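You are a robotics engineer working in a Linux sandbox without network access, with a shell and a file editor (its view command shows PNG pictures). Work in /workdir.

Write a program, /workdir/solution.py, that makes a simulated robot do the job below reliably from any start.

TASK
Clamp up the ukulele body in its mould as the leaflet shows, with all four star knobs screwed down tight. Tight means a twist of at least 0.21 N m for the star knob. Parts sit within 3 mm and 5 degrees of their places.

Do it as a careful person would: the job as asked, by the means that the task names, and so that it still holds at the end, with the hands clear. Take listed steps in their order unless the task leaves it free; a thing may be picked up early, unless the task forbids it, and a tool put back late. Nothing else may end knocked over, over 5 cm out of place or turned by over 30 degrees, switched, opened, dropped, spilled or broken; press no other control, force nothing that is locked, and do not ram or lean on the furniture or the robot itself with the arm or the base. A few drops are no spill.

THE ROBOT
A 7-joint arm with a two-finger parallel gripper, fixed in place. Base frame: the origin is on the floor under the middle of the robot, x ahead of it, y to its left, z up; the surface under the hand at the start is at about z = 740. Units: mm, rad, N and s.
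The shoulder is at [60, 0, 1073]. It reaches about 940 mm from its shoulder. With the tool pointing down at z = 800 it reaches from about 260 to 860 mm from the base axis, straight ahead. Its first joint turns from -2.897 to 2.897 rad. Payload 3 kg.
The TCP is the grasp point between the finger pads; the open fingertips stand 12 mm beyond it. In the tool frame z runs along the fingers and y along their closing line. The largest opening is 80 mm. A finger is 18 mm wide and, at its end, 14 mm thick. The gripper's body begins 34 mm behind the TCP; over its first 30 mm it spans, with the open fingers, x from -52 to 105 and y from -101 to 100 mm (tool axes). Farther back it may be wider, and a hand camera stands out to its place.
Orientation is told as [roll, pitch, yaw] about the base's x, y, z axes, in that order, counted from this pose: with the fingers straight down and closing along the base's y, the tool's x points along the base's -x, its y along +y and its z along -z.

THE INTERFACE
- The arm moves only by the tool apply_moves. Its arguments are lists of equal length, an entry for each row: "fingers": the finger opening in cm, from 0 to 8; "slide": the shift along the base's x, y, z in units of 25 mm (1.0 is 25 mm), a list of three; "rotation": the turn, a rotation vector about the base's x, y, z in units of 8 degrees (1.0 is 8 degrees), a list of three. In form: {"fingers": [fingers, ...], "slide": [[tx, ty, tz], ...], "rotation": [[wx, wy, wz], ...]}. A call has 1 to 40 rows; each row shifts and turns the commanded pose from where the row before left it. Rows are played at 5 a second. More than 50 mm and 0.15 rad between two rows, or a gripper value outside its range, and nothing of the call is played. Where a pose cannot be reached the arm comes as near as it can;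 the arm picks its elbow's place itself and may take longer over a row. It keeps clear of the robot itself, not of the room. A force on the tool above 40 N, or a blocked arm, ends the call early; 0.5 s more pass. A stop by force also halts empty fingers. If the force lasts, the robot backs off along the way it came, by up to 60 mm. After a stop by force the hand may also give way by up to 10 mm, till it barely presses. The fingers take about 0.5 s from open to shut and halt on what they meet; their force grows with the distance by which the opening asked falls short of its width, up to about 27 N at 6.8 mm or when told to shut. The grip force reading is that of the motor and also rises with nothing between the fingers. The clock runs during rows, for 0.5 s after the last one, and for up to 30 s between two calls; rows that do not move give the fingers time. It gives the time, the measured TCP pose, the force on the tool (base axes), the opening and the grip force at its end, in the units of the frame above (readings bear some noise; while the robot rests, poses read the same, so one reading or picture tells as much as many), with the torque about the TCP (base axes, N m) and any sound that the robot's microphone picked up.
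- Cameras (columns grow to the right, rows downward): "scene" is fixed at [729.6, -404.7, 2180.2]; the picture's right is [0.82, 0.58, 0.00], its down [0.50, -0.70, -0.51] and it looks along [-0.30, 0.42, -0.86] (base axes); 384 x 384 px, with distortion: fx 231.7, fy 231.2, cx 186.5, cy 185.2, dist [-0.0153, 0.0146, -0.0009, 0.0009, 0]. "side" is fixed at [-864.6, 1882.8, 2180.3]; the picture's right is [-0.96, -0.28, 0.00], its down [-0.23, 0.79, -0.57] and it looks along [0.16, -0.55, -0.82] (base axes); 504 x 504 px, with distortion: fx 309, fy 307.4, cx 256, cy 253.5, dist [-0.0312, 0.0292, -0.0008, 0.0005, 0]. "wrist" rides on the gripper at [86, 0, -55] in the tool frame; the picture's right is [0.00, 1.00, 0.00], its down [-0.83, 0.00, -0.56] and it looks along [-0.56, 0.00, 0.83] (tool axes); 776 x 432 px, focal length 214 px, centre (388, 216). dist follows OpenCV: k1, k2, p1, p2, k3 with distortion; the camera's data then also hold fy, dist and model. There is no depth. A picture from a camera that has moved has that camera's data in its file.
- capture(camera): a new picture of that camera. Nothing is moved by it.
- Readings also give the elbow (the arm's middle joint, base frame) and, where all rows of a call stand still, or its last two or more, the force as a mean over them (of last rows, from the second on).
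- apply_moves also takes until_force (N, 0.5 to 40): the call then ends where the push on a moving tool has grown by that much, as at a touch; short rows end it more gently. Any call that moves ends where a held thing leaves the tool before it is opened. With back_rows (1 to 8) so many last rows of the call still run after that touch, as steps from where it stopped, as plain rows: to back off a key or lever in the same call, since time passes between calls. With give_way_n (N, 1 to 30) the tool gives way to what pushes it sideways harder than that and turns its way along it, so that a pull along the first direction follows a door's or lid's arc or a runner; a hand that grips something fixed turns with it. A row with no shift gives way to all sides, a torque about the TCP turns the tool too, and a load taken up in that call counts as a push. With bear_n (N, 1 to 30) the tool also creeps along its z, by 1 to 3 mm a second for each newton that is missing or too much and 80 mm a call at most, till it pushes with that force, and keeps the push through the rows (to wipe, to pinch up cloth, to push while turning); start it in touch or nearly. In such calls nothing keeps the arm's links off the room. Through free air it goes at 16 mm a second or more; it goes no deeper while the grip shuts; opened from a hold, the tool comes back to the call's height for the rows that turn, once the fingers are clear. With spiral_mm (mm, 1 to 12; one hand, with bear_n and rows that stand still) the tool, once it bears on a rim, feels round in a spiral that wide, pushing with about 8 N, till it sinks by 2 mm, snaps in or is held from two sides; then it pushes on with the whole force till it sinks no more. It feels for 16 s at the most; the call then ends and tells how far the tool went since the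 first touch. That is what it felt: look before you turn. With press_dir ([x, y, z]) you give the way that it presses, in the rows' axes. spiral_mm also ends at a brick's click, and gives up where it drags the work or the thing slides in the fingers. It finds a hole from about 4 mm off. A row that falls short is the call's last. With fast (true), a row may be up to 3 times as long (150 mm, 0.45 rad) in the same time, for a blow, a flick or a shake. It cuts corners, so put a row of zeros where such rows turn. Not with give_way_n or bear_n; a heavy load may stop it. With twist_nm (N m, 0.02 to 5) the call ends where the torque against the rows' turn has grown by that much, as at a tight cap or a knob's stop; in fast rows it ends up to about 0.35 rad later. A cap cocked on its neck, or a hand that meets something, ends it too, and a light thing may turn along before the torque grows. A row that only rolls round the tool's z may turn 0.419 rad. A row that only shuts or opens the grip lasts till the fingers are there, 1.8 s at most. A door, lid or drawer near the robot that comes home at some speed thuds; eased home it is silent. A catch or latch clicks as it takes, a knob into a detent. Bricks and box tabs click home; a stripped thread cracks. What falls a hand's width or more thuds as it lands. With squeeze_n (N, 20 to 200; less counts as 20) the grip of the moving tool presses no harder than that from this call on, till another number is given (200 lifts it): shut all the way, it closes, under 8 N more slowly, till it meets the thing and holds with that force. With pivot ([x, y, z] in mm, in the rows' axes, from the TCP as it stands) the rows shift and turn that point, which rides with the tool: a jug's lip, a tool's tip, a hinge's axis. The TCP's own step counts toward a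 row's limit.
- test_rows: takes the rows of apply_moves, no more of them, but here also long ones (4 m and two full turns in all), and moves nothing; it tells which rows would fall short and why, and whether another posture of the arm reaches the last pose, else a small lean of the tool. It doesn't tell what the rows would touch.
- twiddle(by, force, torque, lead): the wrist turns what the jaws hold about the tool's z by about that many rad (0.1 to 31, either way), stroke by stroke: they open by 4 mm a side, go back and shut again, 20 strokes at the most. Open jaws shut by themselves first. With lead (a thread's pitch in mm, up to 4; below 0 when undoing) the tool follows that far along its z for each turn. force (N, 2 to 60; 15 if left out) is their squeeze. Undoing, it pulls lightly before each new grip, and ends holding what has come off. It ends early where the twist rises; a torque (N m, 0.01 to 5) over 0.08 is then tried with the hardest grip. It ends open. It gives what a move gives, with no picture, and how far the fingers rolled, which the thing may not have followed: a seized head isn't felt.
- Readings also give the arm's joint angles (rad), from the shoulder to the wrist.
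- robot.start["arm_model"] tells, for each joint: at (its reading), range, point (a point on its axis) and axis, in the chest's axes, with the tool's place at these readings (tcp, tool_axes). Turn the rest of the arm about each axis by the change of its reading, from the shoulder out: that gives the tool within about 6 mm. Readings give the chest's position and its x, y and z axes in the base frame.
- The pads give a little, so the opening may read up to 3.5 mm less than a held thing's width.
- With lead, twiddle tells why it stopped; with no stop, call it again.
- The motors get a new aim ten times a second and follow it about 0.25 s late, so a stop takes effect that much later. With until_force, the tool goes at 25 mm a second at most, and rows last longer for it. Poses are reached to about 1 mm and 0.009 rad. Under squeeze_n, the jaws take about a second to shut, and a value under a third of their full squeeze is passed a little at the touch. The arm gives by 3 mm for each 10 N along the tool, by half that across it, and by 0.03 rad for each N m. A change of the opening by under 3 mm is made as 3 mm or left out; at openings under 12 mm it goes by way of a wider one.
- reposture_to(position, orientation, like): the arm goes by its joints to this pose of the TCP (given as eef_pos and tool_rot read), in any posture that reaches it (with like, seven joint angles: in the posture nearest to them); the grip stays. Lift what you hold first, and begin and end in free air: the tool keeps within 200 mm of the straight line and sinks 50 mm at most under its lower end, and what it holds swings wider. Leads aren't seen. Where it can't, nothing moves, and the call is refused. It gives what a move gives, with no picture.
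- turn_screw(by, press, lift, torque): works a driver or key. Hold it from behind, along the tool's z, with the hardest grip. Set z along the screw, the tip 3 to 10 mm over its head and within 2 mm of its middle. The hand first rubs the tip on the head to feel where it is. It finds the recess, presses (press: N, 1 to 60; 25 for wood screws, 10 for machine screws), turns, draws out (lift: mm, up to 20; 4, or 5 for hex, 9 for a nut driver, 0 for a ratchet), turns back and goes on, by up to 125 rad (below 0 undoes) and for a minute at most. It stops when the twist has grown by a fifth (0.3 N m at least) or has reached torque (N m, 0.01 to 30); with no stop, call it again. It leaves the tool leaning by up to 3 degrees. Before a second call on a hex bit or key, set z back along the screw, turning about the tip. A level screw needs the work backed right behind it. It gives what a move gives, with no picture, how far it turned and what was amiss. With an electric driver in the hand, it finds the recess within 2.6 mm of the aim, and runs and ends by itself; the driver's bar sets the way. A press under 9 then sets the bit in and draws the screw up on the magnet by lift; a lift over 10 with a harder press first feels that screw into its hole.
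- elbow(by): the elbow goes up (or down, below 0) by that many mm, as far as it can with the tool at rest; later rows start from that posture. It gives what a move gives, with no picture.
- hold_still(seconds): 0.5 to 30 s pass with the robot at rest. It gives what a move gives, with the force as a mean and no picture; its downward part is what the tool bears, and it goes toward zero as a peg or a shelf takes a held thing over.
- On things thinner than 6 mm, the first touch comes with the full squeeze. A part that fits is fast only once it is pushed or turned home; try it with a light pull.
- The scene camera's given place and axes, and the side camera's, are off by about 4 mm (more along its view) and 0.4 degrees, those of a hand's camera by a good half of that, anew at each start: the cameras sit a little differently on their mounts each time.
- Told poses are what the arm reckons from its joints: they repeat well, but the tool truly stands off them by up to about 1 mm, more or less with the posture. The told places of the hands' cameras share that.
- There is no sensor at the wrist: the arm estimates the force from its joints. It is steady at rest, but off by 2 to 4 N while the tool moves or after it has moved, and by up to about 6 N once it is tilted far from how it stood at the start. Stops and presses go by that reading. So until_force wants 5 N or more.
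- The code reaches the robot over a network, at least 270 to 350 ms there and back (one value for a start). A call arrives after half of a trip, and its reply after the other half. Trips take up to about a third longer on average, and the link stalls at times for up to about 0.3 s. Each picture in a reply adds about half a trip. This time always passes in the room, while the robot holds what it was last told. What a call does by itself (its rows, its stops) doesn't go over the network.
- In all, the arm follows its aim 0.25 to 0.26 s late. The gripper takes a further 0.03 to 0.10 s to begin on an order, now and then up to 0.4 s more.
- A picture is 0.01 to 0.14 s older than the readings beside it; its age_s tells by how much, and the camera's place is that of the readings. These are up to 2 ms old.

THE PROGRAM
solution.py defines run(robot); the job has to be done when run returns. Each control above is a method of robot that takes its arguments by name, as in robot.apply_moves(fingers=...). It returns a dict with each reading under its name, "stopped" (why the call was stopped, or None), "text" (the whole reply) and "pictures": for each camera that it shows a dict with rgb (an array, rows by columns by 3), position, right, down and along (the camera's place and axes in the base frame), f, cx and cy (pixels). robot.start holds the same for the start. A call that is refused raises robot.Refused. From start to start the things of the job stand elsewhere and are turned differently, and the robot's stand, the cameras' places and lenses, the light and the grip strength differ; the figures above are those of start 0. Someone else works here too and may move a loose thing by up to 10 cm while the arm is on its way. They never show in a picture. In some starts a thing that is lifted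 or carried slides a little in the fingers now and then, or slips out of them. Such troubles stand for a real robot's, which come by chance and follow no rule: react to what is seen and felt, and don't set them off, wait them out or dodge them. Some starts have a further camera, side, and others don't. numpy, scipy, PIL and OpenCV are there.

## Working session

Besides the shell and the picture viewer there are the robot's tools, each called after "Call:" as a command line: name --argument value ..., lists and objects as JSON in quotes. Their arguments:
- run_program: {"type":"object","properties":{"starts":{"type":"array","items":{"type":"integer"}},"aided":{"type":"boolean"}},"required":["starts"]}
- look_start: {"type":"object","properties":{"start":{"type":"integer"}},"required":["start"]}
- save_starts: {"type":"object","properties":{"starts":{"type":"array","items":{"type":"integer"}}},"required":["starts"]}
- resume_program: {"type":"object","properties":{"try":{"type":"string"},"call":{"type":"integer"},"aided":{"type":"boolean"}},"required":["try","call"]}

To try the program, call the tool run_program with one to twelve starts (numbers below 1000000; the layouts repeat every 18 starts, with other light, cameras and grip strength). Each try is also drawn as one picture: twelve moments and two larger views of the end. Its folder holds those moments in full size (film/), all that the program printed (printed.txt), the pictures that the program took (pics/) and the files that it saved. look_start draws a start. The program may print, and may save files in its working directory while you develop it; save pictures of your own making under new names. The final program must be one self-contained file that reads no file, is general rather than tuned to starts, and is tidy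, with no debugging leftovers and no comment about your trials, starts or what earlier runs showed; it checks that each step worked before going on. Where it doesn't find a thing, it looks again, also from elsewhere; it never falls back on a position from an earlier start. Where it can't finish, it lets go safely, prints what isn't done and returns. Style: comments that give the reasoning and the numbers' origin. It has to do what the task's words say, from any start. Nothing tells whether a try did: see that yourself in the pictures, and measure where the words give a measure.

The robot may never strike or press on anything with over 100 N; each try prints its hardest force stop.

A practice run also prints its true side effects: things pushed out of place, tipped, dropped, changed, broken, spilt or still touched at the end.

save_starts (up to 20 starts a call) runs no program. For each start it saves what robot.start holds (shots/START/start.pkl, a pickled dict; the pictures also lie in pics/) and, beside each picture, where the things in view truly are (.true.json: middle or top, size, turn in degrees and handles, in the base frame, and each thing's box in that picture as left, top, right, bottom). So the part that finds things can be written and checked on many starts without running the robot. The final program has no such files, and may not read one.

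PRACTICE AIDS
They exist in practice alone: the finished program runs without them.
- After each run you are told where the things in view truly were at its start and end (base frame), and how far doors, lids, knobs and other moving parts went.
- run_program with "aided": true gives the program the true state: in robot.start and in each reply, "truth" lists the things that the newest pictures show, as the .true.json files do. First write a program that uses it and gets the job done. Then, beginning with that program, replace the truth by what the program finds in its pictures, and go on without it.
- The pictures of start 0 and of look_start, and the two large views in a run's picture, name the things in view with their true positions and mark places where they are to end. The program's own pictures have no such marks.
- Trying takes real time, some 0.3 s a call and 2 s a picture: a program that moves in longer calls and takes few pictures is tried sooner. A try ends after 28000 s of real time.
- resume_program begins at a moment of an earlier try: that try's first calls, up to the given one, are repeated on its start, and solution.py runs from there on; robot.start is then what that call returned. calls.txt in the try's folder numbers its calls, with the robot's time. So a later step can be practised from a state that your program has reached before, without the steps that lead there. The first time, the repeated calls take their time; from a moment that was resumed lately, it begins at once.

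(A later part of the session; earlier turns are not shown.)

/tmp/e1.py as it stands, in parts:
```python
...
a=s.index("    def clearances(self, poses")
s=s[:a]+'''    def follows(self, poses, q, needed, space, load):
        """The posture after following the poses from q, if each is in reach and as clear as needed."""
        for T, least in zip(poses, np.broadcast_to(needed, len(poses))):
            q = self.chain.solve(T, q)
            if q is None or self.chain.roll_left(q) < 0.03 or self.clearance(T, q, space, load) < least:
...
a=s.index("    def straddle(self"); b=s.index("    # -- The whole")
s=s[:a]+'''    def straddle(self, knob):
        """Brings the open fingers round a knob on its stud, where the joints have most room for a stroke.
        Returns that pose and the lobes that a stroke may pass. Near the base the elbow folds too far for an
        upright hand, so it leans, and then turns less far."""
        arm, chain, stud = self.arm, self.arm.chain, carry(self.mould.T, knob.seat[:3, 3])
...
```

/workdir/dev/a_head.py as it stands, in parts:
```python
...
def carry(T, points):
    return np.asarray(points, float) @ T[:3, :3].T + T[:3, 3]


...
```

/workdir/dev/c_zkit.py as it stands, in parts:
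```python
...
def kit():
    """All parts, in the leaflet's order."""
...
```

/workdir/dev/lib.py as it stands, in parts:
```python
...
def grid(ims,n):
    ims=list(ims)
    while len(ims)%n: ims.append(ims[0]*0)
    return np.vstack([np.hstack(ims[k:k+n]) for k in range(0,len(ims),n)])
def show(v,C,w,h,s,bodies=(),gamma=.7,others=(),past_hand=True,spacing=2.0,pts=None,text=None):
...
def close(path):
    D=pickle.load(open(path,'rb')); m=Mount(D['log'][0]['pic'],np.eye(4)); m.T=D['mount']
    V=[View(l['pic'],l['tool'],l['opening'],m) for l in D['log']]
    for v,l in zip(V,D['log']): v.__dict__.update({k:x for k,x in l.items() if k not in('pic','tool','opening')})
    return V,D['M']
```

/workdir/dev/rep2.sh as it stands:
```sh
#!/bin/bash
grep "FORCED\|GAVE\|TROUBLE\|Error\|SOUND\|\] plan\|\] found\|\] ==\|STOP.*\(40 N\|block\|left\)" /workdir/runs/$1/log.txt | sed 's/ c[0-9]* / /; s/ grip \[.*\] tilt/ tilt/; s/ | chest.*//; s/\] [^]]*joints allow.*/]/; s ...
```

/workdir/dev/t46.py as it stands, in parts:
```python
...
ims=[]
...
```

Call:
run_program --starts '[49,42,44,45,46,47,50,51,52,53]'

```text
start 49: the program ran to its end; ended at 2065 s after 1015 calls; force stops 1, the hardest at 40 N; side effects: none; picture: runs/035_start49/film.png
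truly, at the start (base frame, mm): bent side middle [627.0, -322.0, 778.0], turned 180.0 degrees; bent side middle [627.0, -208.0, 778.0], turned 180.0 degrees; neck block middle [785.0, -226.0, 778.0], turned -68.0 degrees; tail block middle [850.0, -128.0, 778.0], turned 120.0 degrees; waist spreader middle [894.0, -300.0, 749.0], turned -99.0 degrees; medium brace middle [775.0, -408.0, 766.0], turned -90.0 degrees; short brace middle [775.0, -325.0, 766.0], turned 0.0 degrees; long brace middle [595.0, -408.0, 766.0], turned -90.0 degrees; soundboard middle [660.0, 288.0, 768.0], turned 0.0 degrees; clamp bar middle [785.0, 20.0, 787.0], turned 0.0 degrees; clamp bar middle [837.0, 20.0, 787.0], turned 0.0 degrees; thick washer middle [570.0, 402.0, 764.0], turned -90.0 degrees; thick washer middle [640.0, 402.0, 764.0], turned -90.0 degrees; thick washer middle [710.0, 402.0, 764.0], turned -90.0 degrees; thick washer middle [780.0, 402.0, 764.0], turned -90.0 degrees; star knob middle [489.0, 501.0, 749.0], turned -85.0 degrees
truly, at the end (base frame, mm): bent side middle [671.0, 20.0, 787.0], turned -90.0 degrees; bent side middle [586.0, 20.0, 787.0], turned -90.0 degrees; neck block middle [628.0, -81.0, 787.0], turned -90.0 degrees; tail block middle [627.0, 124.0, 787.0], turned -90.0 degrees; waist spreader middle [629.0, -7.0, 774.0], turned 90.0 degrees; long brace middle [628.0, 75.0, 806.0], turned -90.0 degrees; soundboard middle [628.0, 19.0, 813.0], turned -90.0 degrees; clamp bar middle [628.0, 75.0, 822.0], turned -90.0 degrees; clamp bar middle [629.0, -54.0, 822.0], turned -90.0 degrees; thick washer middle [730.0, 75.0, 831.0], turned -149.0 degrees; thick washer middle [524.0, 75.0, 831.0], turned 114.0 degrees; thick washer middle [526.0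, -54.0, 831.0], turned -118.0 degrees; star knob middle [525.0, 75.0, 842.0], turned 104.0 degrees; star knob middle [525.0, -55.0, 842.0], turned 17.0 degrees; star knob middle [731.0, 76.0, 842.0], turned -29.0 degrees; star knob middle [731.0, -54.0, 842.0], turned -164.0 degrees
done

start 42: the program ran to its end; ended at 1878 s after 929 calls; force stops 0; side effects: none; picture: runs/035_start42/film.png
truly, at the start (base frame, mm): bent side middle [671.0, 145.0, 778.0], turned -135.0 degrees; bent side middle [590.0, 226.0, 778.0], turned -135.0 degrees; neck block middle [716.0, 423.0, 778.0], turned 55.0 degrees; tail block middle [826.0, 341.0, 765.0], turned -140.0 degrees; waist spreader middle [773.0, 332.0, 765.0], turned 29.0 degrees; medium brace middle [837.0, 189.0, 766.0], turned -45.0 degrees; short brace middle [778.0, 247.0, 766.0], turned 45.0 degrees; long brace middle [709.0, 62.0, 766.0], turned -45.0 degrees; soundboard middle [263.0, 600.0, 768.0], turned 45.0 degrees; clamp bar middle [541.0, 499.0, 787.0], turned 45.0 degrees; clamp bar middle [578.0, 535.0, 787.0], turned 45.0 degrees; thick washer middle [168.0, 666.0, 764.0], turned -45.0 degrees; thick washer middle [218.0, 716.0, 764.0], turned -45.0 degrees; thick washer middle [267.0, 765.0, 764.0], turned -45.0 degrees; star knob middle [40.0, 674.0, 749.0], turned -160.0 degrees; star knob middle [83.0, 714.0, 749.0], turned 53.0 degrees
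truly, at the end (base frame, mm): bent side middle [461.0, 418.0, 787.0], turned -45.0 degrees; bent side middle [401.0, 358.0, 787.0], turned -45.0 degrees; neck block middle [502.0, 317.0, 787.0], turned 135.0 degrees; waist spreader middle [450.0, 369.0, 774.0], turned -45.0 degrees; long brace middle [392.0, 427.0, 806.0], turned -45.0 degrees; soundboard middle [431.0, 388.0, 813.0], turned -45.0 degrees; clamp bar middle [392.0, 428.0, 822.0], turned -45.0 degrees; clamp bar middle [484.0, 336.0, 822.0], turned -45.0 degrees; thick washer middle [463.0, 500.0, 831.0], turned -112.0 degrees; thick washer middle [410.0, 263.0, 831.0], turned -112.0 degrees; star knob middle [556.0, 408.0, 842.0], turned -7.0 degrees; star knob middle [410.0, 262.0, 842.0], turned -180.0 degrees; star knob middle [319.0, 354.0, 842.0], turned 172.0 degrees; star knob middle [464.0, 500.0, 842.0], turned 96.0 degrees; body mould middle [431.0, 388.0, 800.0], turned -45.0 degrees; mould workboard middle [463.0, 421.0, 759.0], turned -45.0 degrees
done

start 44: the program ran to its end; ended at 2680 s after 1206 calls; force stops 0; side effects: none; picture: runs/035_start44/film.png
truly, at the start (base frame, mm): bent side middle [427.0, -272.0, 778.0], turned 180.0 degrees; bent side middle [427.0, -158.0, 778.0], turned 180.0 degrees; neck block middle [620.0, -155.0, 778.0], turned -72.0 degrees; tail block middle [655.0, -90.0, 778.0], turned -61.0 degrees; waist spreader middle [693.0, -350.0, 760.0], turned 120.0 degrees; medium brace middle [575.0, -358.0, 766.0], turned -90.0 degrees; short brace middle [575.0, -275.0, 766.0], turned 0.0 degrees; long brace middle [395.0, -358.0, 766.0], turned -90.0 degrees; soundboard middle [460.0, 338.0, 768.0], turned 0.0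 degrees; clamp bar middle [585.0, 70.0, 787.0], turned 0.0 degrees; clamp bar middle [637.0, 70.0, 787.0], turned 0.0 degrees; thick washer middle [370.0, 452.0, 764.0], turned -90.0 degrees; thick washer middle [440.0, 452.0, 764.0], turned -90.0 degrees; thick washer middle [510.0, 452.0, 764.0], turned -90.0 degrees; thick washer middle [580.0, 452.0, 764.0], turned -90.0 degrees; star knob middle [376.0, 578.0, 749.0], turned -120.0 degrees
truly, at the end (base frame, mm): bent side middle [469.0, 70.0, 787.0], turned -90.0 degrees; bent side middle [385.0, 70.0, 787.0], turned -90.0 degrees; neck block middle [427.0, -31.0, 787.0], turned -89.0 degrees; tail block middle [428.0, 174.0, 787.0], turned -90.0 degrees; waist spreader middle [427.0, 43.0, 774.0], turned 90.0 degrees; soundboard middle [427.0, 70.0, 813.0], turned -90.0 degrees; clamp bar middle [427.0, 125.0, 822.0], turned -90.0 degrees; clamp bar middle [428.0, -3.0, 822.0], turned -90.0 degrees; thick washer middle [530.0, 125.0, 831.0], turned 113.0 degrees; thick washer middle [324.0, -4.0, 831.0], turned -111.0 degrees; star knob middle [531.0, 125.0, 842.0], turned -18.0 degrees; star knob middle [324.0, -4.0, 842.0], turned 157.0 degrees; star knob middle [530.0, -5.0, 842.0], turned -12.0 degrees; body mould middle [427.0, 70.0, 800.0], turned -90.0 degrees; mould workboard middle [475.0, 70.0, 759.0], turned -90.0 degrees; mould leaflet middle [779.0, 173.0, 873.0], turned -91.0 degrees
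truly, parts that move: care kit box right side turns from 90 (shut) to 0 (open) degrees: 0 at the start, 0 to 0 on the way, 0 at the end; care kit box right lid wing turns from 90 (shut) to 0 (open) degrees: 0 at the start, 0 to 0 on the way, 0 at the end; care kit box right front ear turns from 90 (shut) to 0 (open) degrees: -0 at the start, -0 to -0 on the way, -0 at the end
done

start 45: the program ran to its end; ended at 1765 s after 866 calls; force stops 0; side effects: none; picture: runs/035_start45/film.png
truly, at the start (base frame, mm): bent side middle [636.0, 109.0, 778.0], turned -135.0 degrees; bent side middle [555.0, 190.0, 778.0], turned -135.0 degrees; neck block middle [757.0, 355.0, 765.0], turned 164.0 degrees; tail block middle [695.0, 333.0, 778.0], turned -64.0 degrees; waist spreader middle [828.0, 298.0, 749.0], turned -91.0 degrees; medium brace middle [801.0, 153.0, 766.0], turned -45.0 degrees; short brace middle [742.0, 212.0, 766.0], turned 45.0 degrees; long brace middle [674.0, 26.0, 766.0], turned -45.0 degrees; soundboard middle [228.0, 564.0, 768.0], turned 45.0 degrees; clamp bar middle [506.0, 463.0, 787.0], turned 45.0 degrees; clamp bar middle [542.0, 500.0, 787.0], turned 45.0 degrees; thick washer middle [232.0, 730.0, 764.0], turned -45.0 degrees; star knob middle [-56.0, 606.0, 749.0], turned -109.0 degrees; star knob middle [6.0, 641.0, 749.0], turned -148.0 degrees; star knob middle [83.0, 651.0, 762.0], turned -149.0 degrees; star knob middle [212.0, 815.0, 762.0], turned 104.0 degrees
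truly, at the end (base frame, mm): bent side middle [425.0, 382.0, 787.0], turned -45.0 degrees; bent side middle [365.0, 322.0, 787.0], turned -45.0 degrees; neck block middle [466.0, 280.0, 787.0], turned 136.0 degrees; tail block middle [321.0, 426.0, 787.0], turned -45.0 degrees; waist spreader middle [414.0, 333.0, 774.0], turned 135.0 degrees; medium brace middle [451.0, 295.0, 806.0], turned -45.0 degrees; short brace middle [401.0, 346.0, 806.0], turned -45.0 degrees; long brace middle [357.0, 391.0, 806.0], turned -45.0 degrees; soundboard middle [395.0, 352.0, 813.0], turned -45.0 degrees; clamp bar middle [356.0, 392.0, 822.0], turned -45.0 degrees; clamp bar middle [447.0, 299.0, 822.0], turned -45.0 degrees; thick washer middle [429.0, 464.0, 832.0], turned -165.0 degrees; thick washer middle [283.0, 319.0, 832.0], turned -164.0 degrees; thick washer middle [374.0, 227.0, 832.0], turned -165.0 degrees; star knob middle [520.0, 372.0, 843.0], turned 65.0 degrees; star knob middle [374.0, 227.0, 843.0], turned 41.0 degrees
done

start 46: the program ran to its end; ended at 1896 s after 919 calls; force stops 0; side effects: none; picture: runs/035_start46/film.png
truly, at the start (base frame, mm): bent side middle [565.0, 109.0, 778.0], turned -135.0 degrees; bent side middle [484.0, 190.0, 778.0], turned -135.0 degrees; neck block middle [737.0, 229.0, 778.0], turned 94.0 degrees; tail block middle [664.0, 398.0, 759.0], turned 110.0 degrees; waist spreader middle [694.0, 352.0, 749.0], turned -173.0 degrees; medium brace middle [730.0, 153.0, 766.0], turned -45.0 degrees; short brace middle [672.0, 212.0, 766.0], turned 45.0 degrees; long brace middle [603.0, 26.0, 766.0], turned -45.0 degrees; soundboard middle [157.0, 564.0, 768.0], turned 45.0 degrees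; clamp bar middle [435.0, 463.0, 787.0], turned 45.0 degrees; clamp bar middle [472.0, 500.0, 787.0], turned 45.0 degrees; star knob middle [-30.0, 567.0, 762.0], turned 145.0 degrees; star knob middle [18.0, 652.0, 762.0], turned -151.0 degrees; star knob middle [30.0, 726.0, 752.0], turned 43.0 degrees; star knob middle [106.0, 772.0, 762.0], turned -151.0 degrees; body mould middle [324.0, 352.0, 800.0], turned -45.0 degrees
truly, at the end (base frame, mm): bent side middle [355.0, 382.0, 787.0], turned -45.0 degrees; bent side middle [294.0, 322.0, 787.0], turned -45.0 degrees; neck block middle [396.0, 281.0, 787.0], turned 135.0 degrees; tail block middle [250.0, 426.0, 787.0], turned 135.0 degrees; waist spreader middle [344.0, 333.0, 774.0], turned 135.0 degrees; soundboard middle [325.0, 352.0, 813.0], turned -45.0 degrees; clamp bar middle [285.0, 391.0, 822.0], turned -45.0 degrees; clamp bar middle [377.0, 301.0, 822.0], turned -45.0 degrees; thick washer middle [358.0, 465.0, 832.0], turned -65.0 degrees; thick washer middle [212.0, 319.0, 832.0], turned -110.0 degrees; thick washer middle [304.0, 227.0, 832.0], turned -113.0 degrees; star knob middle [212.0, 319.0, 843.0], turned -4.0 degrees; star knob middle [450.0, 372.0, 843.0], turned -173.0 degrees; star knob middle [304.0, 227.0, 843.0], turned -72.0 degrees; star knob middle [358.0, 464.0, 843.0], turned 154.0 degrees; body mould middle [325.0, 352.0, 800.0], turned -45.0 degrees
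truly, parts that move: care kit box right side turns from 90 (shut) to 0 (open) degrees: 0 at the start, 0 to 0 on the way, 0 at the end
done

start 47: the program ran to its end; ended at 2018 s after 968 calls; force stops 0; side effects: none; picture: runs/035_start47/film.png
truly, at the start (base frame, mm): bent side middle [636.0, 109.0, 778.0], turned -135.0 degrees; bent side middle [555.0, 190.0, 778.0], turned -135.0 degrees; neck block middle [760.0, 394.0, 764.0], turned 144.0 degrees; tail block middle [810.0, 242.0, 778.0], turned -8.0 degrees; waist spreader middle [672.0, 394.0, 765.0], turned -120.0 degrees; medium brace middle [801.0, 153.0, 766.0], turned -45.0 degrees; short brace middle [742.0, 212.0, 766.0], turned 45.0 degrees; long brace middle [674.0, 26.0, 766.0], turned -45.0 degrees; soundboard middle [228.0, 564.0, 768.0], turned 45.0 degrees; clamp bar middle [506.0, 463.0, 787.0], turned 45.0 degrees; clamp bar middle [542.0, 500.0, 787.0], turned 45.0 degrees; thick washer middle [182.0, 680.0, 764.0], turned -45.0 degrees; thick washer middle [232.0, 730.0, 764.0], turned -45.0 degrees; star knob middle [71.0, 719.0, 753.0], turned 43.0 degrees; body mould middle [395.0, 352.0, 800.0], turned -45.0 degrees; mould workboard middle [428.0, 385.0, 759.0], turned -45.0 degrees
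truly, at the end (base frame, mm): bent side middle [425.0, 383.0, 787.0], turned -45.0 degrees; bent side middle [365.0, 323.0, 787.0], turned -45.0 degrees; neck block middle [467.0, 281.0, 787.0], turned -45.0 degrees; tail block middle [322.0, 426.0, 787.0], turned 136.0 degrees; waist spreader middle [415.0, 333.0, 774.0], turned 135.0 degrees; long brace middle [357.0, 391.0, 806.0], turned -45.0 degrees; soundboard middle [396.0, 353.0, 813.0], turned -45.0 degrees; clamp bar middle [356.0, 392.0, 822.0], turned -45.0 degrees; clamp bar middle [447.0, 300.0, 822.0], turned -45.0 degrees; thick washer middle [428.0, 464.0, 831.0], turned -135.0 degrees; thick washer middle [375.0, 227.0, 831.0], turned -135.0 degrees; star knob middle [521.0, 373.0, 842.0], turned -150.0 degrees; star knob middle [375.0, 227.0, 842.0], turned -173.0 degrees; star knob middle [429.0, 465.0, 842.0], turned -90.0 degrees; body mould middle [395.0, 352.0, 800.0], turned -45.0 degrees; mould workboard middle [428.0, 385.0, 759.0], turned -45.0 degrees
truly, parts that move: care kit box right side turns from 90 (shut) to 0 (open) degrees: 0 at the start, 0 to 0 on the way, 0 at the end
done

start 50: the program ran to its end; ended at 809 s after 355 calls; force stops 0; side effects: mould washer is still touched; picture: runs/035_start50/film.png
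truly, at the start (base frame, mm): bent side middle [527.0, -272.0, 778.0], turned 180.0 degrees; bent side middle [527.0, -158.0, 778.0], turned 180.0 degrees; neck block middle [680.0, -115.0, 778.0], turned -67.0 degrees; tail block middle [800.0, -242.0, 747.0], turned 174.0 degrees; waist spreader middle [720.0, -275.0, 765.0], turned 0.0 degrees; medium brace middle [675.0, -358.0, 766.0], turned -90.0 degrees; short brace middle [675.0, -275.0, 766.0], turned 0.0 degrees; long brace middle [495.0, -358.0, 766.0], turned -90.0 degrees; soundboard middle [560.0, 338.0, 768.0], turned 0.0 degrees; clamp bar middle [685.0, 70.0, 787.0], turned 0.0 degrees; clamp bar middle [737.0, 70.0, 787.0], turned 0.0 degrees; thick washer middle [470.0, 452.0, 764.0], turned -90.0 degrees; thick washer middle [540.0, 452.0, 764.0], turned -90.0 degrees; thick washer middle [610.0, 452.0, 764.0], turned -90.0 degrees; thick washer middle [680.0, 452.0, 764.0], turned -90.0 degrees; star knob middle [410.0, 546.0, 749.0], turned -141.0 degrees
truly, at the end (base frame, mm): bent side middle [570.0, 69.0, 787.0], turned -90.0 degrees; bent side middle [485.0, 70.0, 787.0], turned -90.0 degrees; neck block middle [528.0, -31.0, 787.0], turned -90.0 degrees; tail block middle [528.0, 175.0, 787.0], turned -89.0 degrees; waist spreader middle [528.0, 43.0, 774.0], turned -90.0 degrees; soundboard middle [528.0, 70.0, 813.0], turned -90.0 degrees; clamp bar middle [529.0, 125.0, 822.0], turned -90.0 degrees; clamp bar middle [529.0, -5.0, 822.0], turned -90.0 degrees; thick washer middle [506.0, -220.0, 809.0], turned 143.0 degrees; body mould middle [528.0, 70.0, 800.0], turned -90.0 degrees; mould workboard middle [575.0, 70.0, 759.0], turned -90.0 degrees; teal t-shirt middle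 [758.0, -581.0, 772.0], its own corners (two of the hem, then the upper outer ends) [[679.0, -585.0, 741.0], [751.0, -577.0, 741.0], [807.0, -679.0, 741.0], [703.0, -504.0, 741.0]], the middle of its top edge [842.0, -603.0, 745.0], 20% lying open
truly, parts that move: care kit box right side turns from 90 (shut) to 0 (open) degrees: 0 at the start, 0 to 0 on the way, 0 at the end
, in assemble
    self.install(part)
    ~~~~~~~~~~~~^^^^^^
  File "solution.py", line 1894, in install
    self.park()
    ~~~~~~~~~^^
  File "solution.py", line 1802, in park
    raise Stuck(f"there is no room to put the {part.name} down")
<run_path>.Stuck: there is no room to put the washer down

start 51: the program ran to its end; ended at 1664 s after 820 calls; force stops 0; side effects: none; picture: runs/035_start51/film.png
truly, at the start (base frame, mm): bent side middle [636.0, 109.0, 778.0], turned -135.0 degrees; bent side middle [555.0, 190.0, 778.0], turned -135.0 degrees; neck block middle [770.0, 347.0, 765.0], turned -113.0 degrees; tail block middle [690.0, 378.0, 778.0], turned 98.0 degrees; waist spreader middle [804.0, 251.0, 765.0], turned -166.0 degrees; medium brace middle [801.0, 153.0, 766.0], turned -45.0 degrees; long brace middle [674.0, 26.0, 766.0], turned -45.0 degrees; soundboard middle [228.0, 564.0, 768.0], turned 45.0 degrees; clamp bar middle [506.0, 463.0, 787.0], turned 45.0 degrees; clamp bar middle [542.0, 500.0, 787.0], turned 45.0 degrees; thick washer middle [83.0, 581.0, 764.0], turned -45.0 degrees; thick washer middle [133.0, 631.0, 764.0], turned -45.0 degrees; thick washer middle [182.0, 680.0, 764.0], turned -45.0 degrees; thick washer middle [232.0, 730.0, 764.0], turned -45.0 degrees; star knob middle [70.0, 670.0, 762.0], turned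 9.0 degrees; star knob middle [117.0, 711.0, 762.0], turned -2.0 degrees
truly, at the end (base frame, mm): bent side middle [425.0, 382.0, 787.0], turned -45.0 degrees; bent side middle [365.0, 322.0, 787.0], turned -45.0 degrees; neck block middle [466.0, 281.0, 787.0], turned -46.0 degrees; waist spreader middle [414.0, 334.0, 774.0], turned 135.0 degrees; soundboard middle [395.0, 352.0, 813.0], turned -45.0 degrees; clamp bar middle [356.0, 392.0, 822.0], turned -45.0 degrees; clamp bar middle [448.0, 300.0, 822.0], turned -45.0 degrees; thick washer middle [428.0, 464.0, 832.0], turned -135.0 degrees; thick washer middle [283.0, 319.0, 832.0], turned -100.0 degrees; star knob middle [283.0, 319.0, 843.0], turned 180.0 degrees; star knob middle [428.0, 464.0, 843.0], turned -57.0 degrees; star knob middle [520.0, 372.0, 843.0], turned -118.0 degrees; body mould middle [395.0, 352.0, 800.0], turned -45.0 degrees; mould workboard middle [428.0, 385.0, 759.0], turned -45.0 degrees; mould leaflet middle [626.0, 669.0, 873.0], turned -52.0 degrees
truly, parts that move: care kit box right lid wing turns from 90 (shut) to 0 (open) degrees: 0 at the start, 0 to 0 on the way, 0 at the end; care kit box right side turns from 90 (shut) to 0 (open) degrees: 0 at the start, 0 to 0 on the way, 0 at the end; care kit box right front ear turns from 90 (shut) to 0 (open) degrees: -0 at the start, -0 to -0 on the way, -0 at the end
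done

start 52: the program ran to its end; ended at 1597 s after 787 calls; force stops 0; side effects: none; picture: runs/035_start52/film.png
truly, at the start (base frame, mm): bent side middle [477.0, -272.0, 778.0], turned -180.0 degrees; bent side middle [477.0, -157.0, 778.0], turned -180.0 degrees; neck block middle [637.0, -133.0, 778.0], turned 67.0 degrees; tail block middle [732.0, -325.0, 765.0], turned 101.0 degrees; waist spreader middle [707.0, -122.0, 765.0], turned 155.0 degrees; medium brace middle [625.0, -358.0, 766.0], turned -90.0 degrees; short brace middle [625.0, -275.0, 766.0], turned 0.0 degrees; long brace middle [445.0, -358.0, 766.0], turned -90.0 degrees; soundboard middle [510.0, 338.0, 768.0], turned 0.0 degrees; clamp bar middle [635.0, 70.0, 787.0], turned 0.0 degrees; clamp bar middle [687.0, 70.0, 787.0], turned 0.0 degrees; thick washer middle [420.0, 452.0, 764.0], turned -90.0 degrees; thick washer middle [490.0, 452.0, 764.0], turned -90.0 degrees; thick washer middle [560.0, 452.0, 764.0], turned -90.0 degrees; thick washer middle [630.0, 452.0, 764.0], turned -90.0 degrees; star knob middle [347.0, 459.0, 762.0], turned 61.0 degrees
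truly, at the end (base frame, mm): bent side middle [520.0, 69.0, 787.0], turned -90.0 degrees; bent side middle [436.0, 69.0, 787.0], turned -90.0 degrees; neck block middle [479.0, -31.0, 787.0], turned 90.0 degrees; tail block middle [478.0, 174.0, 787.0], turned 90.0 degrees; waist spreader middle [479.0, 43.0, 774.0], turned 91.0 degrees; medium brace middle [478.0, -11.0, 806.0], turned -90.0 degrees; short brace middle [477.0, 61.0, 806.0], turned -90.0 degrees; long brace middle [477.0, 124.0, 806.0], turned -89.0 degrees; soundboard middle [478.0, 69.0, 813.0], turned -90.0 degrees; clamp bar middle [479.0, 124.0, 822.0], turned -90.0 degrees; clamp bar middle [479.0, -4.0, 822.0], turned -90.0 degrees; thick washer middle [581.0, 125.0, 832.0], turned 179.0 degrees; thick washer middle [375.0, 125.0, 832.0], turned 179.0 degrees; thick washer middle [375.0, -5.0, 832.0], turned -180.0 degrees; star knob middle [375.0, 125.0, 843.0], turned -32.0 degrees; star knob middle [376.0, -5.0, 843.0], turned -155.0 degrees
done

start 53: the program ran to its end; ended at 696 s after 318 calls; force stops 0; side effects: mould washer is still touched; picture: runs/035_start53/film.png
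truly, at the start (base frame, mm): bent side middle [477.0, -222.0, 778.0], turned 180.0 degrees; bent side middle [477.0, -108.0, 778.0], turned 180.0 degrees; neck block middle [741.0, -261.0, 765.0], turned -102.0 degrees; tail block middle [741.0, -154.0, 765.0], turned 143.0 degrees; waist spreader middle [658.0, -85.0, 765.0], turned -177.0 degrees; medium brace middle [625.0, -308.0, 766.0], turned -90.0 degrees; short brace middle [625.0, -225.0, 766.0], turned 0.0 degrees; long brace middle [445.0, -308.0, 766.0], turned -90.0 degrees; soundboard middle [510.0, 388.0, 768.0], turned 0.0 degrees; clamp bar middle [635.0, 120.0, 787.0], turned 0.0 degrees; clamp bar middle [687.0, 120.0, 787.0], turned 0.0 degrees; thick washer middle [420.0, 502.0, 764.0], turned -90.0 degrees; thick washer middle [490.0, 502.0, 764.0], turned -90.0 degrees; thick washer middle [560.0, 502.0, 764.0], turned -90.0 degrees; thick washer middle [630.0, 502.0, 764.0], turned -90.0 degrees; star knob middle [473.0, 591.0, 753.0], turned -12.0 degrees
truly, at the end (base frame, mm): bent side middle [521.0, 120.0, 787.0], turned -90.0 degrees; bent side middle [435.0, 120.0, 787.0], turned -90.0 degrees; neck block middle [478.0, 19.0, 787.0], turned -90.0 degrees; tail block middle [478.0, 224.0, 787.0], turned -90.0 degrees; waist spreader middle [478.0, 94.0, 774.0], turned 90.0 degrees; soundboard middle [478.0, 120.0, 813.0], turned -90.0 degrees; clamp bar middle [479.0, 176.0, 822.0], turned -90.0 degrees; clamp bar middle [478.0, 46.0, 822.0], turned -90.0 degrees; thick washer middle [497.0, -181.0, 802.0], turned -179.0 degrees; body mould middle [478.0, 120.0, 800.0], turned -90.0 degrees; mould workboard middle [525.0, 120.0, 759.0], turned -90.0 degrees; teal t-shirt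 middle [708.0, -531.0, 772.0], its own corners (two of the hem, then the upper outer ends) [[629.0, -535.0, 741.0], [701.0, -527.0, 741.0], [757.0, -629.0, 741.0], [653.0, -454.0, 741.0]], the middle of its top edge [792.0, -553.0, 745.0], 20% lying open
, in assemble
    self.install(part)
    ~~~~~~~~~~~~^^^^^^
  File "solution.py", line 1894, in install
    self.park()
    ~~~~~~~~~^^
  File "solution.py", line 1802, in park
    raise Stuck(f"there is no room to put the {part.name} down")
<run_path>.Stuck: there is no room to put the washer down
```

```bash
cd /workdir; for s in 50 53; do echo == $s; grep -v "^  File\|^    " runs/035_start$s/log.txt | tail -22 | cut -c1-170; done
```

```text
== 50
[71 c321 982s]   gripped 23.6 [-0.7 -0.7  3. ] [ 0.24  0.57 -0.2  -0.24 -0.03 -0.22]
[72 c325 987s]   held [ 0.48 -0.12  0.03] [-0.56  0.28 -0.14] 0.94 23.6
[72 c325 987s]   mould [ 0.14 -0.19 -0.01] [ 0.09 -0.01 -0.07] 0.94
[73 c329 989s]   held [-0.13  0.14  0.07] [ 0.92  0.03 -0.01] 0.92 23.6
[73 c329 989s]   enter 0 None [-0.4  0.9  0.8] heights -4.75 -4.04 [-0.05 -0.36 26.71 -0.84  0.09  0.07]
[73 c330 991s]   down None [ 0.1 -0.1  2.3] [ 0.59 -0.12  0.34 -0.16 -0.09  0.07]
[74 c334 993s]   refit clamp bar [-0.38 -0.24 -0.45 -0.   -0.1  -0.09] 0.93
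[74 c334 993s]   refit clamp bar [-0.46 -0.08 -2.14 -0.05 -0.69 -0.22] 0.93
[74 c334 993s] == clamp bar 0.93 0.93 [-0.38 -0.24 -0.45 -0.   -0.1  -0.09] [ 0.13 -0.19 -1.8  -0.21 -0.77 -0.15]
[74 c334 993s] plan washer stops 0 cost 3.18 grip [0. 0. 9.] [0. 1. 0.] tilt [0. 0.]
[75 c337 995s]   refit washer [ 0.56  0.69  0.15  0.02 -0.   -0.1 ] 0.92
[75 c340 997s]   gripped 20.9 [1.2 1.7 1.4] [ 0.19 -0.1  -0.04  0.1   0.    0.24]
[76 c344 1002s]   held [-0.11  0.2  -0.46] [0.82 1.09 0.01] 0.86 20.5
[76 c344 1003s]   mould [ 0.27 -0.06  0.19] [0.01 0.03 0.  ] 0.94
[77 c348 1006s]   held [-8.17 -0.23 -5.74] [-1.53 31.93  0.49] 0.76 20.1
[77 c348 1006s]   enter 0 None [-1.1 -0.5  0.4] heights -3.17 9.24 [ 3.19 -0.48 18.07  1.54 31.69 -0.1 ]
[77 c349 1007s] TROUBLE the washer has slid too far in the fingers 20.1 [102.84  55.58 856.8 ]  | joints allow a turn about the tool's z of: [2.443, -4.538] | chest posit
[78 c353 1013s]   held [-8.21 -0.18 12.08] [ 0.52 30.44 -0.56] 0.62 20.1
[78 c354 1014s] TROUBLE the arm didn't get where it was sent 20.1 [ -27.59 -290.34  796.9 ]  allow a turn about the tool's z of: [3.142, -2.967] | chest position: [-0.1, 
[78 c355 1015s] Traceback (most recent call last):
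<run_path>.Stuck: there is no room to put the washer down

== 53
[64 c286 862s]   gripped 23.5 [-0.6  0.2  1.6] [ 0.43 -0.33  0.44  0.21 -0.1  -0.06]
[65 c291 869s]   held [-0.2  -0.07  0.24] [ 0.14  0.53 -0.06] 0.92 23.5
[65 c291 869s]   mould [-0.14  0.27  0.15] [ 0.08 -0.01  0.05] 0.95
[66 c295 872s]   held [0.09 0.06 0.09] [ 0.5   0.   -0.02] 0.95 23.5
[66 c295 872s]   enter 0 None [-0.2 -0.3  2.2] heights -4.58 -3.92 [ 0.29 -0.33 26.85 -0.2  -0.14  0.33]
[66 c296 874s]   down None [-0.5 -1.   1.6] [-0.11  0.17  0.35 -0.2  -0.14  0.33]
[67 c300 876s]   refit clamp bar [-0.62  0.34 -0.7   0.   -0.1   0.21] 0.91
[67 c300 876s]   refit clamp bar [-0.64  0.29 -2.29  1.14 -0.63 -0.11] 0.95
[67 c300 876s] == clamp bar 0.91 0.95 [-0.62  0.34 -0.7   0.   -0.1   0.21] [-0.75  0.46 -1.94  0.94 -0.77  0.22]
[67 c300 876s] plan washer stops 0 cost 3.2 grip [0. 0. 9.] [0. 1. 0.] tilt [0. 0.]
[68 c303 879s]   refit washer [-0.    1.03  0.17  0.02 -0.01  0.04] 0.92
[68 c306 880s]   gripped 21.0 [-0.4  1.   1.2] [-0.11 -0.47 -0.97  0.21  0.01  0.16]
[69 c310 887s]   held [-8.2  -0.31 -6.23] [-1.93 30.28  0.52] 0.72 21.0
[69 c310 887s]   mould [ 0.05 -0.03  0.06] [0.1  0.03 0.04] 0.94
[69 c310 887s] TROUBLE the washer has slid too far in the fingers 21.0 [103.71  55.87 864.7 ] 073, 2.22, 0.042, 0.592, 0.291] | elbow: [228.9, 64.9, 1345.0] | chest posit
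[69 c311 889s]   hop [ 0.4   0.24 -0.08  2.21  0.03  0.69  0.3 ] [-1.86  0.23  1.34  2.77 -0.24 -0.15 -0.35] 50.85
[69 c313 892s]   hopped [ 0.01 -0.   -0.06 -0.02 -0.23  0.01  0.18] [-0.4  -0.47  0.1   0.09  0.3   0.01]
[70 c316 896s]   held [-8.34 -0.06 10.17] [ 0.11 29.75 -0.05] 0.63 21.0
[70 c317 898s] TROUBLE the arm didn't get where it was sent 21.0 [  14.78 -300.18  788.3 ] ) | joints allow a turn about the tool's z of: [2.793, -3.142] | chest position
[70 c318 899s] Traceback (most recent call last):
<run_path>.Stuck: there is no room to put the washer down
```

```bash
cd /workdir; for r in runs/035_*; do echo "$r: $(grep -c '\] == ' $r/log.txt)"; grep "TROUBLE\|Error\|SOUND\|plan.*stops [ad]\|STOP.*\(40 N\|block\)" $r/log.txt | sed 's/ grip \[.*\] tilt/ tilt/; s/ | chest.*//; s/\] [^]]*joints allow.*/]/; s/\(TROUBLE[^]]*\]\).*/\1/' | cut -c1-120 | head -12; done
```

```text
runs/035_start42: 19
[76 c349 847s] TROUBLE the washer has slid too far in the fingers 19.5 [102.5  -74.05 865.7 ]
[81 c368 872s] TROUBLE can't get a grip on the washer 80.0 [ -84.49 -254.2   877.  ]
[100 c493 1062s] TROUBLE the star knob isn't where it was 35.0 [ 47.12 432.18 820.3 ]
runs/035_start44: 20
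[27 c81 735s] TROUBLE the bent side isn't where it was 12.9 [   8.72 -364.24  853.7 ]
[75 c315 1088s] TROUBLE the soundboard isn't in its seat 39.9 [ 36.99 -37.82 870.8 ]
[87 c378 1187s] plan clamp bar stops anyhow cost 6.68 tilt [8. 8.]
runs/035_start45: 19
[102 c562 1224s] TROUBLE the star knob is gone from the fingers 25.2 [ -66.75 -281.    801.4 ]
runs/035_start46: 19
runs/035_start47: 19
[34 c119 886s] plan neck block stops anyhow cost 7.26 tilt [14.42 46.62]
[51 c200 980s] plan waist spreader stops anyhow cost 6.28 tilt [15.   14.81]
runs/035_start49: 19
[27 c102 565s] TROUBLE a part slipped from the fingers 0.0 [ 154.13 -241.99  834.6 ]
[38 c149 690s] plan waist spreader stops dragging cost -78.11 tilt [42. 42.]
[42 c169 740s] plan waist spreader stops anyhow cost 11.61 tilt [32.31 32.31]
[59 c257 856s]    SOUND heard: thud
[59 c257 856s] TROUBLE a part slipped from the fingers 0.0 [ -24.48 -286.73  890.9 ]
[62 c266 877s] plan long brace stops anyhow cost 5.61 tilt [ 0.   12.89]
[66 c288 896s]    STOP apply_moves stopped in row 1: the force on the tool passed its limit at 40 N (the readings are fr
[91 c412 1009s]    SOUND heard: thud
[91 c412 1009s] TROUBLE a part slipped from the fingers 0.0 [ 23.77 216.35 890.5 ]
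[122 c635 1318s] plan star knob stops anyhow cost 7.88 tilt [44.94 44.94]
[137 c763 1505s] TROUBLE the arm didn't get where it was sent 25.7 [ -81.38 -269.22  798.8 ]
runs/035_start50: 11
[17 c56 383s] TROUBLE a part slipped from the fingers 0.0 [  11.98 -337.16  923.3 ]
[67 c299 962s] plan clamp bar stops anyhow cost 5.57 tilt [8. 8.]
[77 c349 1007s] TROUBLE the washer has slid too far in the fingers 20.1 [102.84  55.58 856.8 ]
[78 c354 1014s] TROUBLE the arm didn't get where it was sent 20.1 [ -27.59 -290.34  796.9 ]
runs/035_start51: 19
[67 c303 773s]    SOUND heard: thud
[67 c303 773s] TROUBLE a part slipped from the fingers 0.0 [-10.81 318.62 889.9 ]
runs/035_start52: 19
runs/035_start53: 11
[69 c310 887s] TROUBLE the washer has slid too far in the fingers 21.0 [103.71  55.87 864.7 ]
[70 c317 898s] TROUBLE the arm didn't get where it was sent 21.0 [  14.78 -300.18  788.3 ]
```

```bash
cd /workdir; python3 - <<'P'
exec(open('/workdir/dev/lib.py').read())
K=kit(); ims=[]
for run,idx in (('035_start50',(76,77,78)),('035_start53',(69,70)),('035_start42',(76,77)),('034_start40',(68,69)),('034_start38',(83,84))):
    V,M=close(f'/workdir/runs/{run}/close.pkl')
    for i in idx:
        v=V[i-1]; nxt=V[min(i,len(V)-1)]
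        B=[(K[k].shape,v.tool@H) for k,(T,H) in enumerate(v.parts) if H is not None]
        ims.append(show(v,carry(v.tool,[0,0,9]),380,330,3,B,text=f'{run[-2:]} {i}',gamma=.8,spacing=3))
cv2.imwrite('v/a.png',grid(ims,4))
P
for r in 035_start42 034_start40 034_start38; do grep -B4 -A4 "slid too far" runs/$r/log.txt | cut -c1-130; echo; done
```

```text
[75 c342 839s]   refit washer [-0.3   0.45  0.09  0.01  0.    0.03] 0.92
[75 c345 841s]   gripped 19.5 [ 1.3 -0.5  0.3] [-0.64 -0.87  0.31  0.45 -0.17  0.23]
[76 c349 847s]   held [-8.26  0.26 -3.94] [ 1.59 31.59 -0.46] 0.76 19.5
[76 c349 847s]   mould [-0.17  0.1  -0.08] [-0.03 -0.06 -0.06] 0.91
[76 c349 847s] TROUBLE the washer has slid too far in the fingers 19.5 [102.5  -74.05 865.7 ] 6, 1.862, 0.162, 0.742, -0.201] | el
[77 c353 854s]   held [-4.07  0.35  6.31] [-1.17 30.61  1.21] 0.63 19.5
[77 c355 856s]   set down None [ 0.2 -1.8 -0.2] [ 0.62 -0.24 -0.06 -0.21 -0.04  0.26]
[78 c359 859s]   refit washer [-5.79  0.93  2.   -0.13 -0.48  0.46] 0.42
[78 c359 859s] hunt washer 0 [ -79.78 -260.04  752.7 ]

[67 c297 587s]   refit washer [-0.34  0.33  0.34  0.01 -0.04 -0.11] 0.91
[67 c300 589s]   gripped 20.0 [-1.2  0.6 -0.8] [ 0.34  0.01  0.76 -0.2   0.13  0.  ]
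[68 c304 596s]   held [-6.21 -0.05 -5.42] [-0.29 33.13  0.09] 0.76 20.0
[68 c304 596s]   mould [ 0.04  0.14 -0.33] [ 0.1  -0.    0.06] 0.91
[68 c304 596s] TROUBLE the washer has slid too far in the fingers 20.0 [102.6   55.48 865.6 ] 6, 1.923, 0.155, 0.717, 0.024] | elb
[69 c308 603s]   held [6.43 0.1  4.78] [  0.53 -30.25  -0.09] 0.75 20.0
[69 c310 605s]   set down None [-0.5  1.1  1.5] [-0.14 -0.04  0.55 -0.2  -0.23  0.03]
[70 c314 610s]   refit washer [-1.6   0.29  0.04 -0.05 -0.24  2.06] 0.3
[70 c314 610s] hunt washer 0 [ -79.78 -260.04  752.7 ]

[82 c378 660s]   held [-0.03  0.11 -1.37] [ 0.51 -0.66 -0.05] 0.85 20.0
[82 c378 660s]   mould [-0.02  0.09 -0.1 ] [ 0.04  0.   -0.02] 0.94
[83 c382 663s]   held [-7.78  0.16 -5.27] [ 1.14 31.41 -0.31] 0.66 20.0
[83 c382 663s]   enter 0 None [-0.2 -0.2  2.5] heights -3.58 8.56 [ 4.09  0.01 17.53 -1.2  31.46  0.86]
[83 c383 664s] TROUBLE the washer has slid too far in the fingers 20.0 [103.27 -73.66 856.2 ] 0] | joints allow a turn about the t
[84 c387 671s]   held [ 0.83 -0.01  1.32] [ 0.65  1.22 -0.39] 0.69 20.0
[84 c389 673s]   set down None [1.4 0.1 2.3] [ 0.07 -0.55  0.3  -0.12 -0.1  -0.1 ]
[85 c393 675s]   refit washer [-2.58  0.03 -0.    0.07  0.54  1.18] 0.92
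[85 c393 675s] plan washer stops 0 cost 7.9 grip [ 0.   0.  11.4] [-0. -1. -0.] tilt [0. 0.]
```

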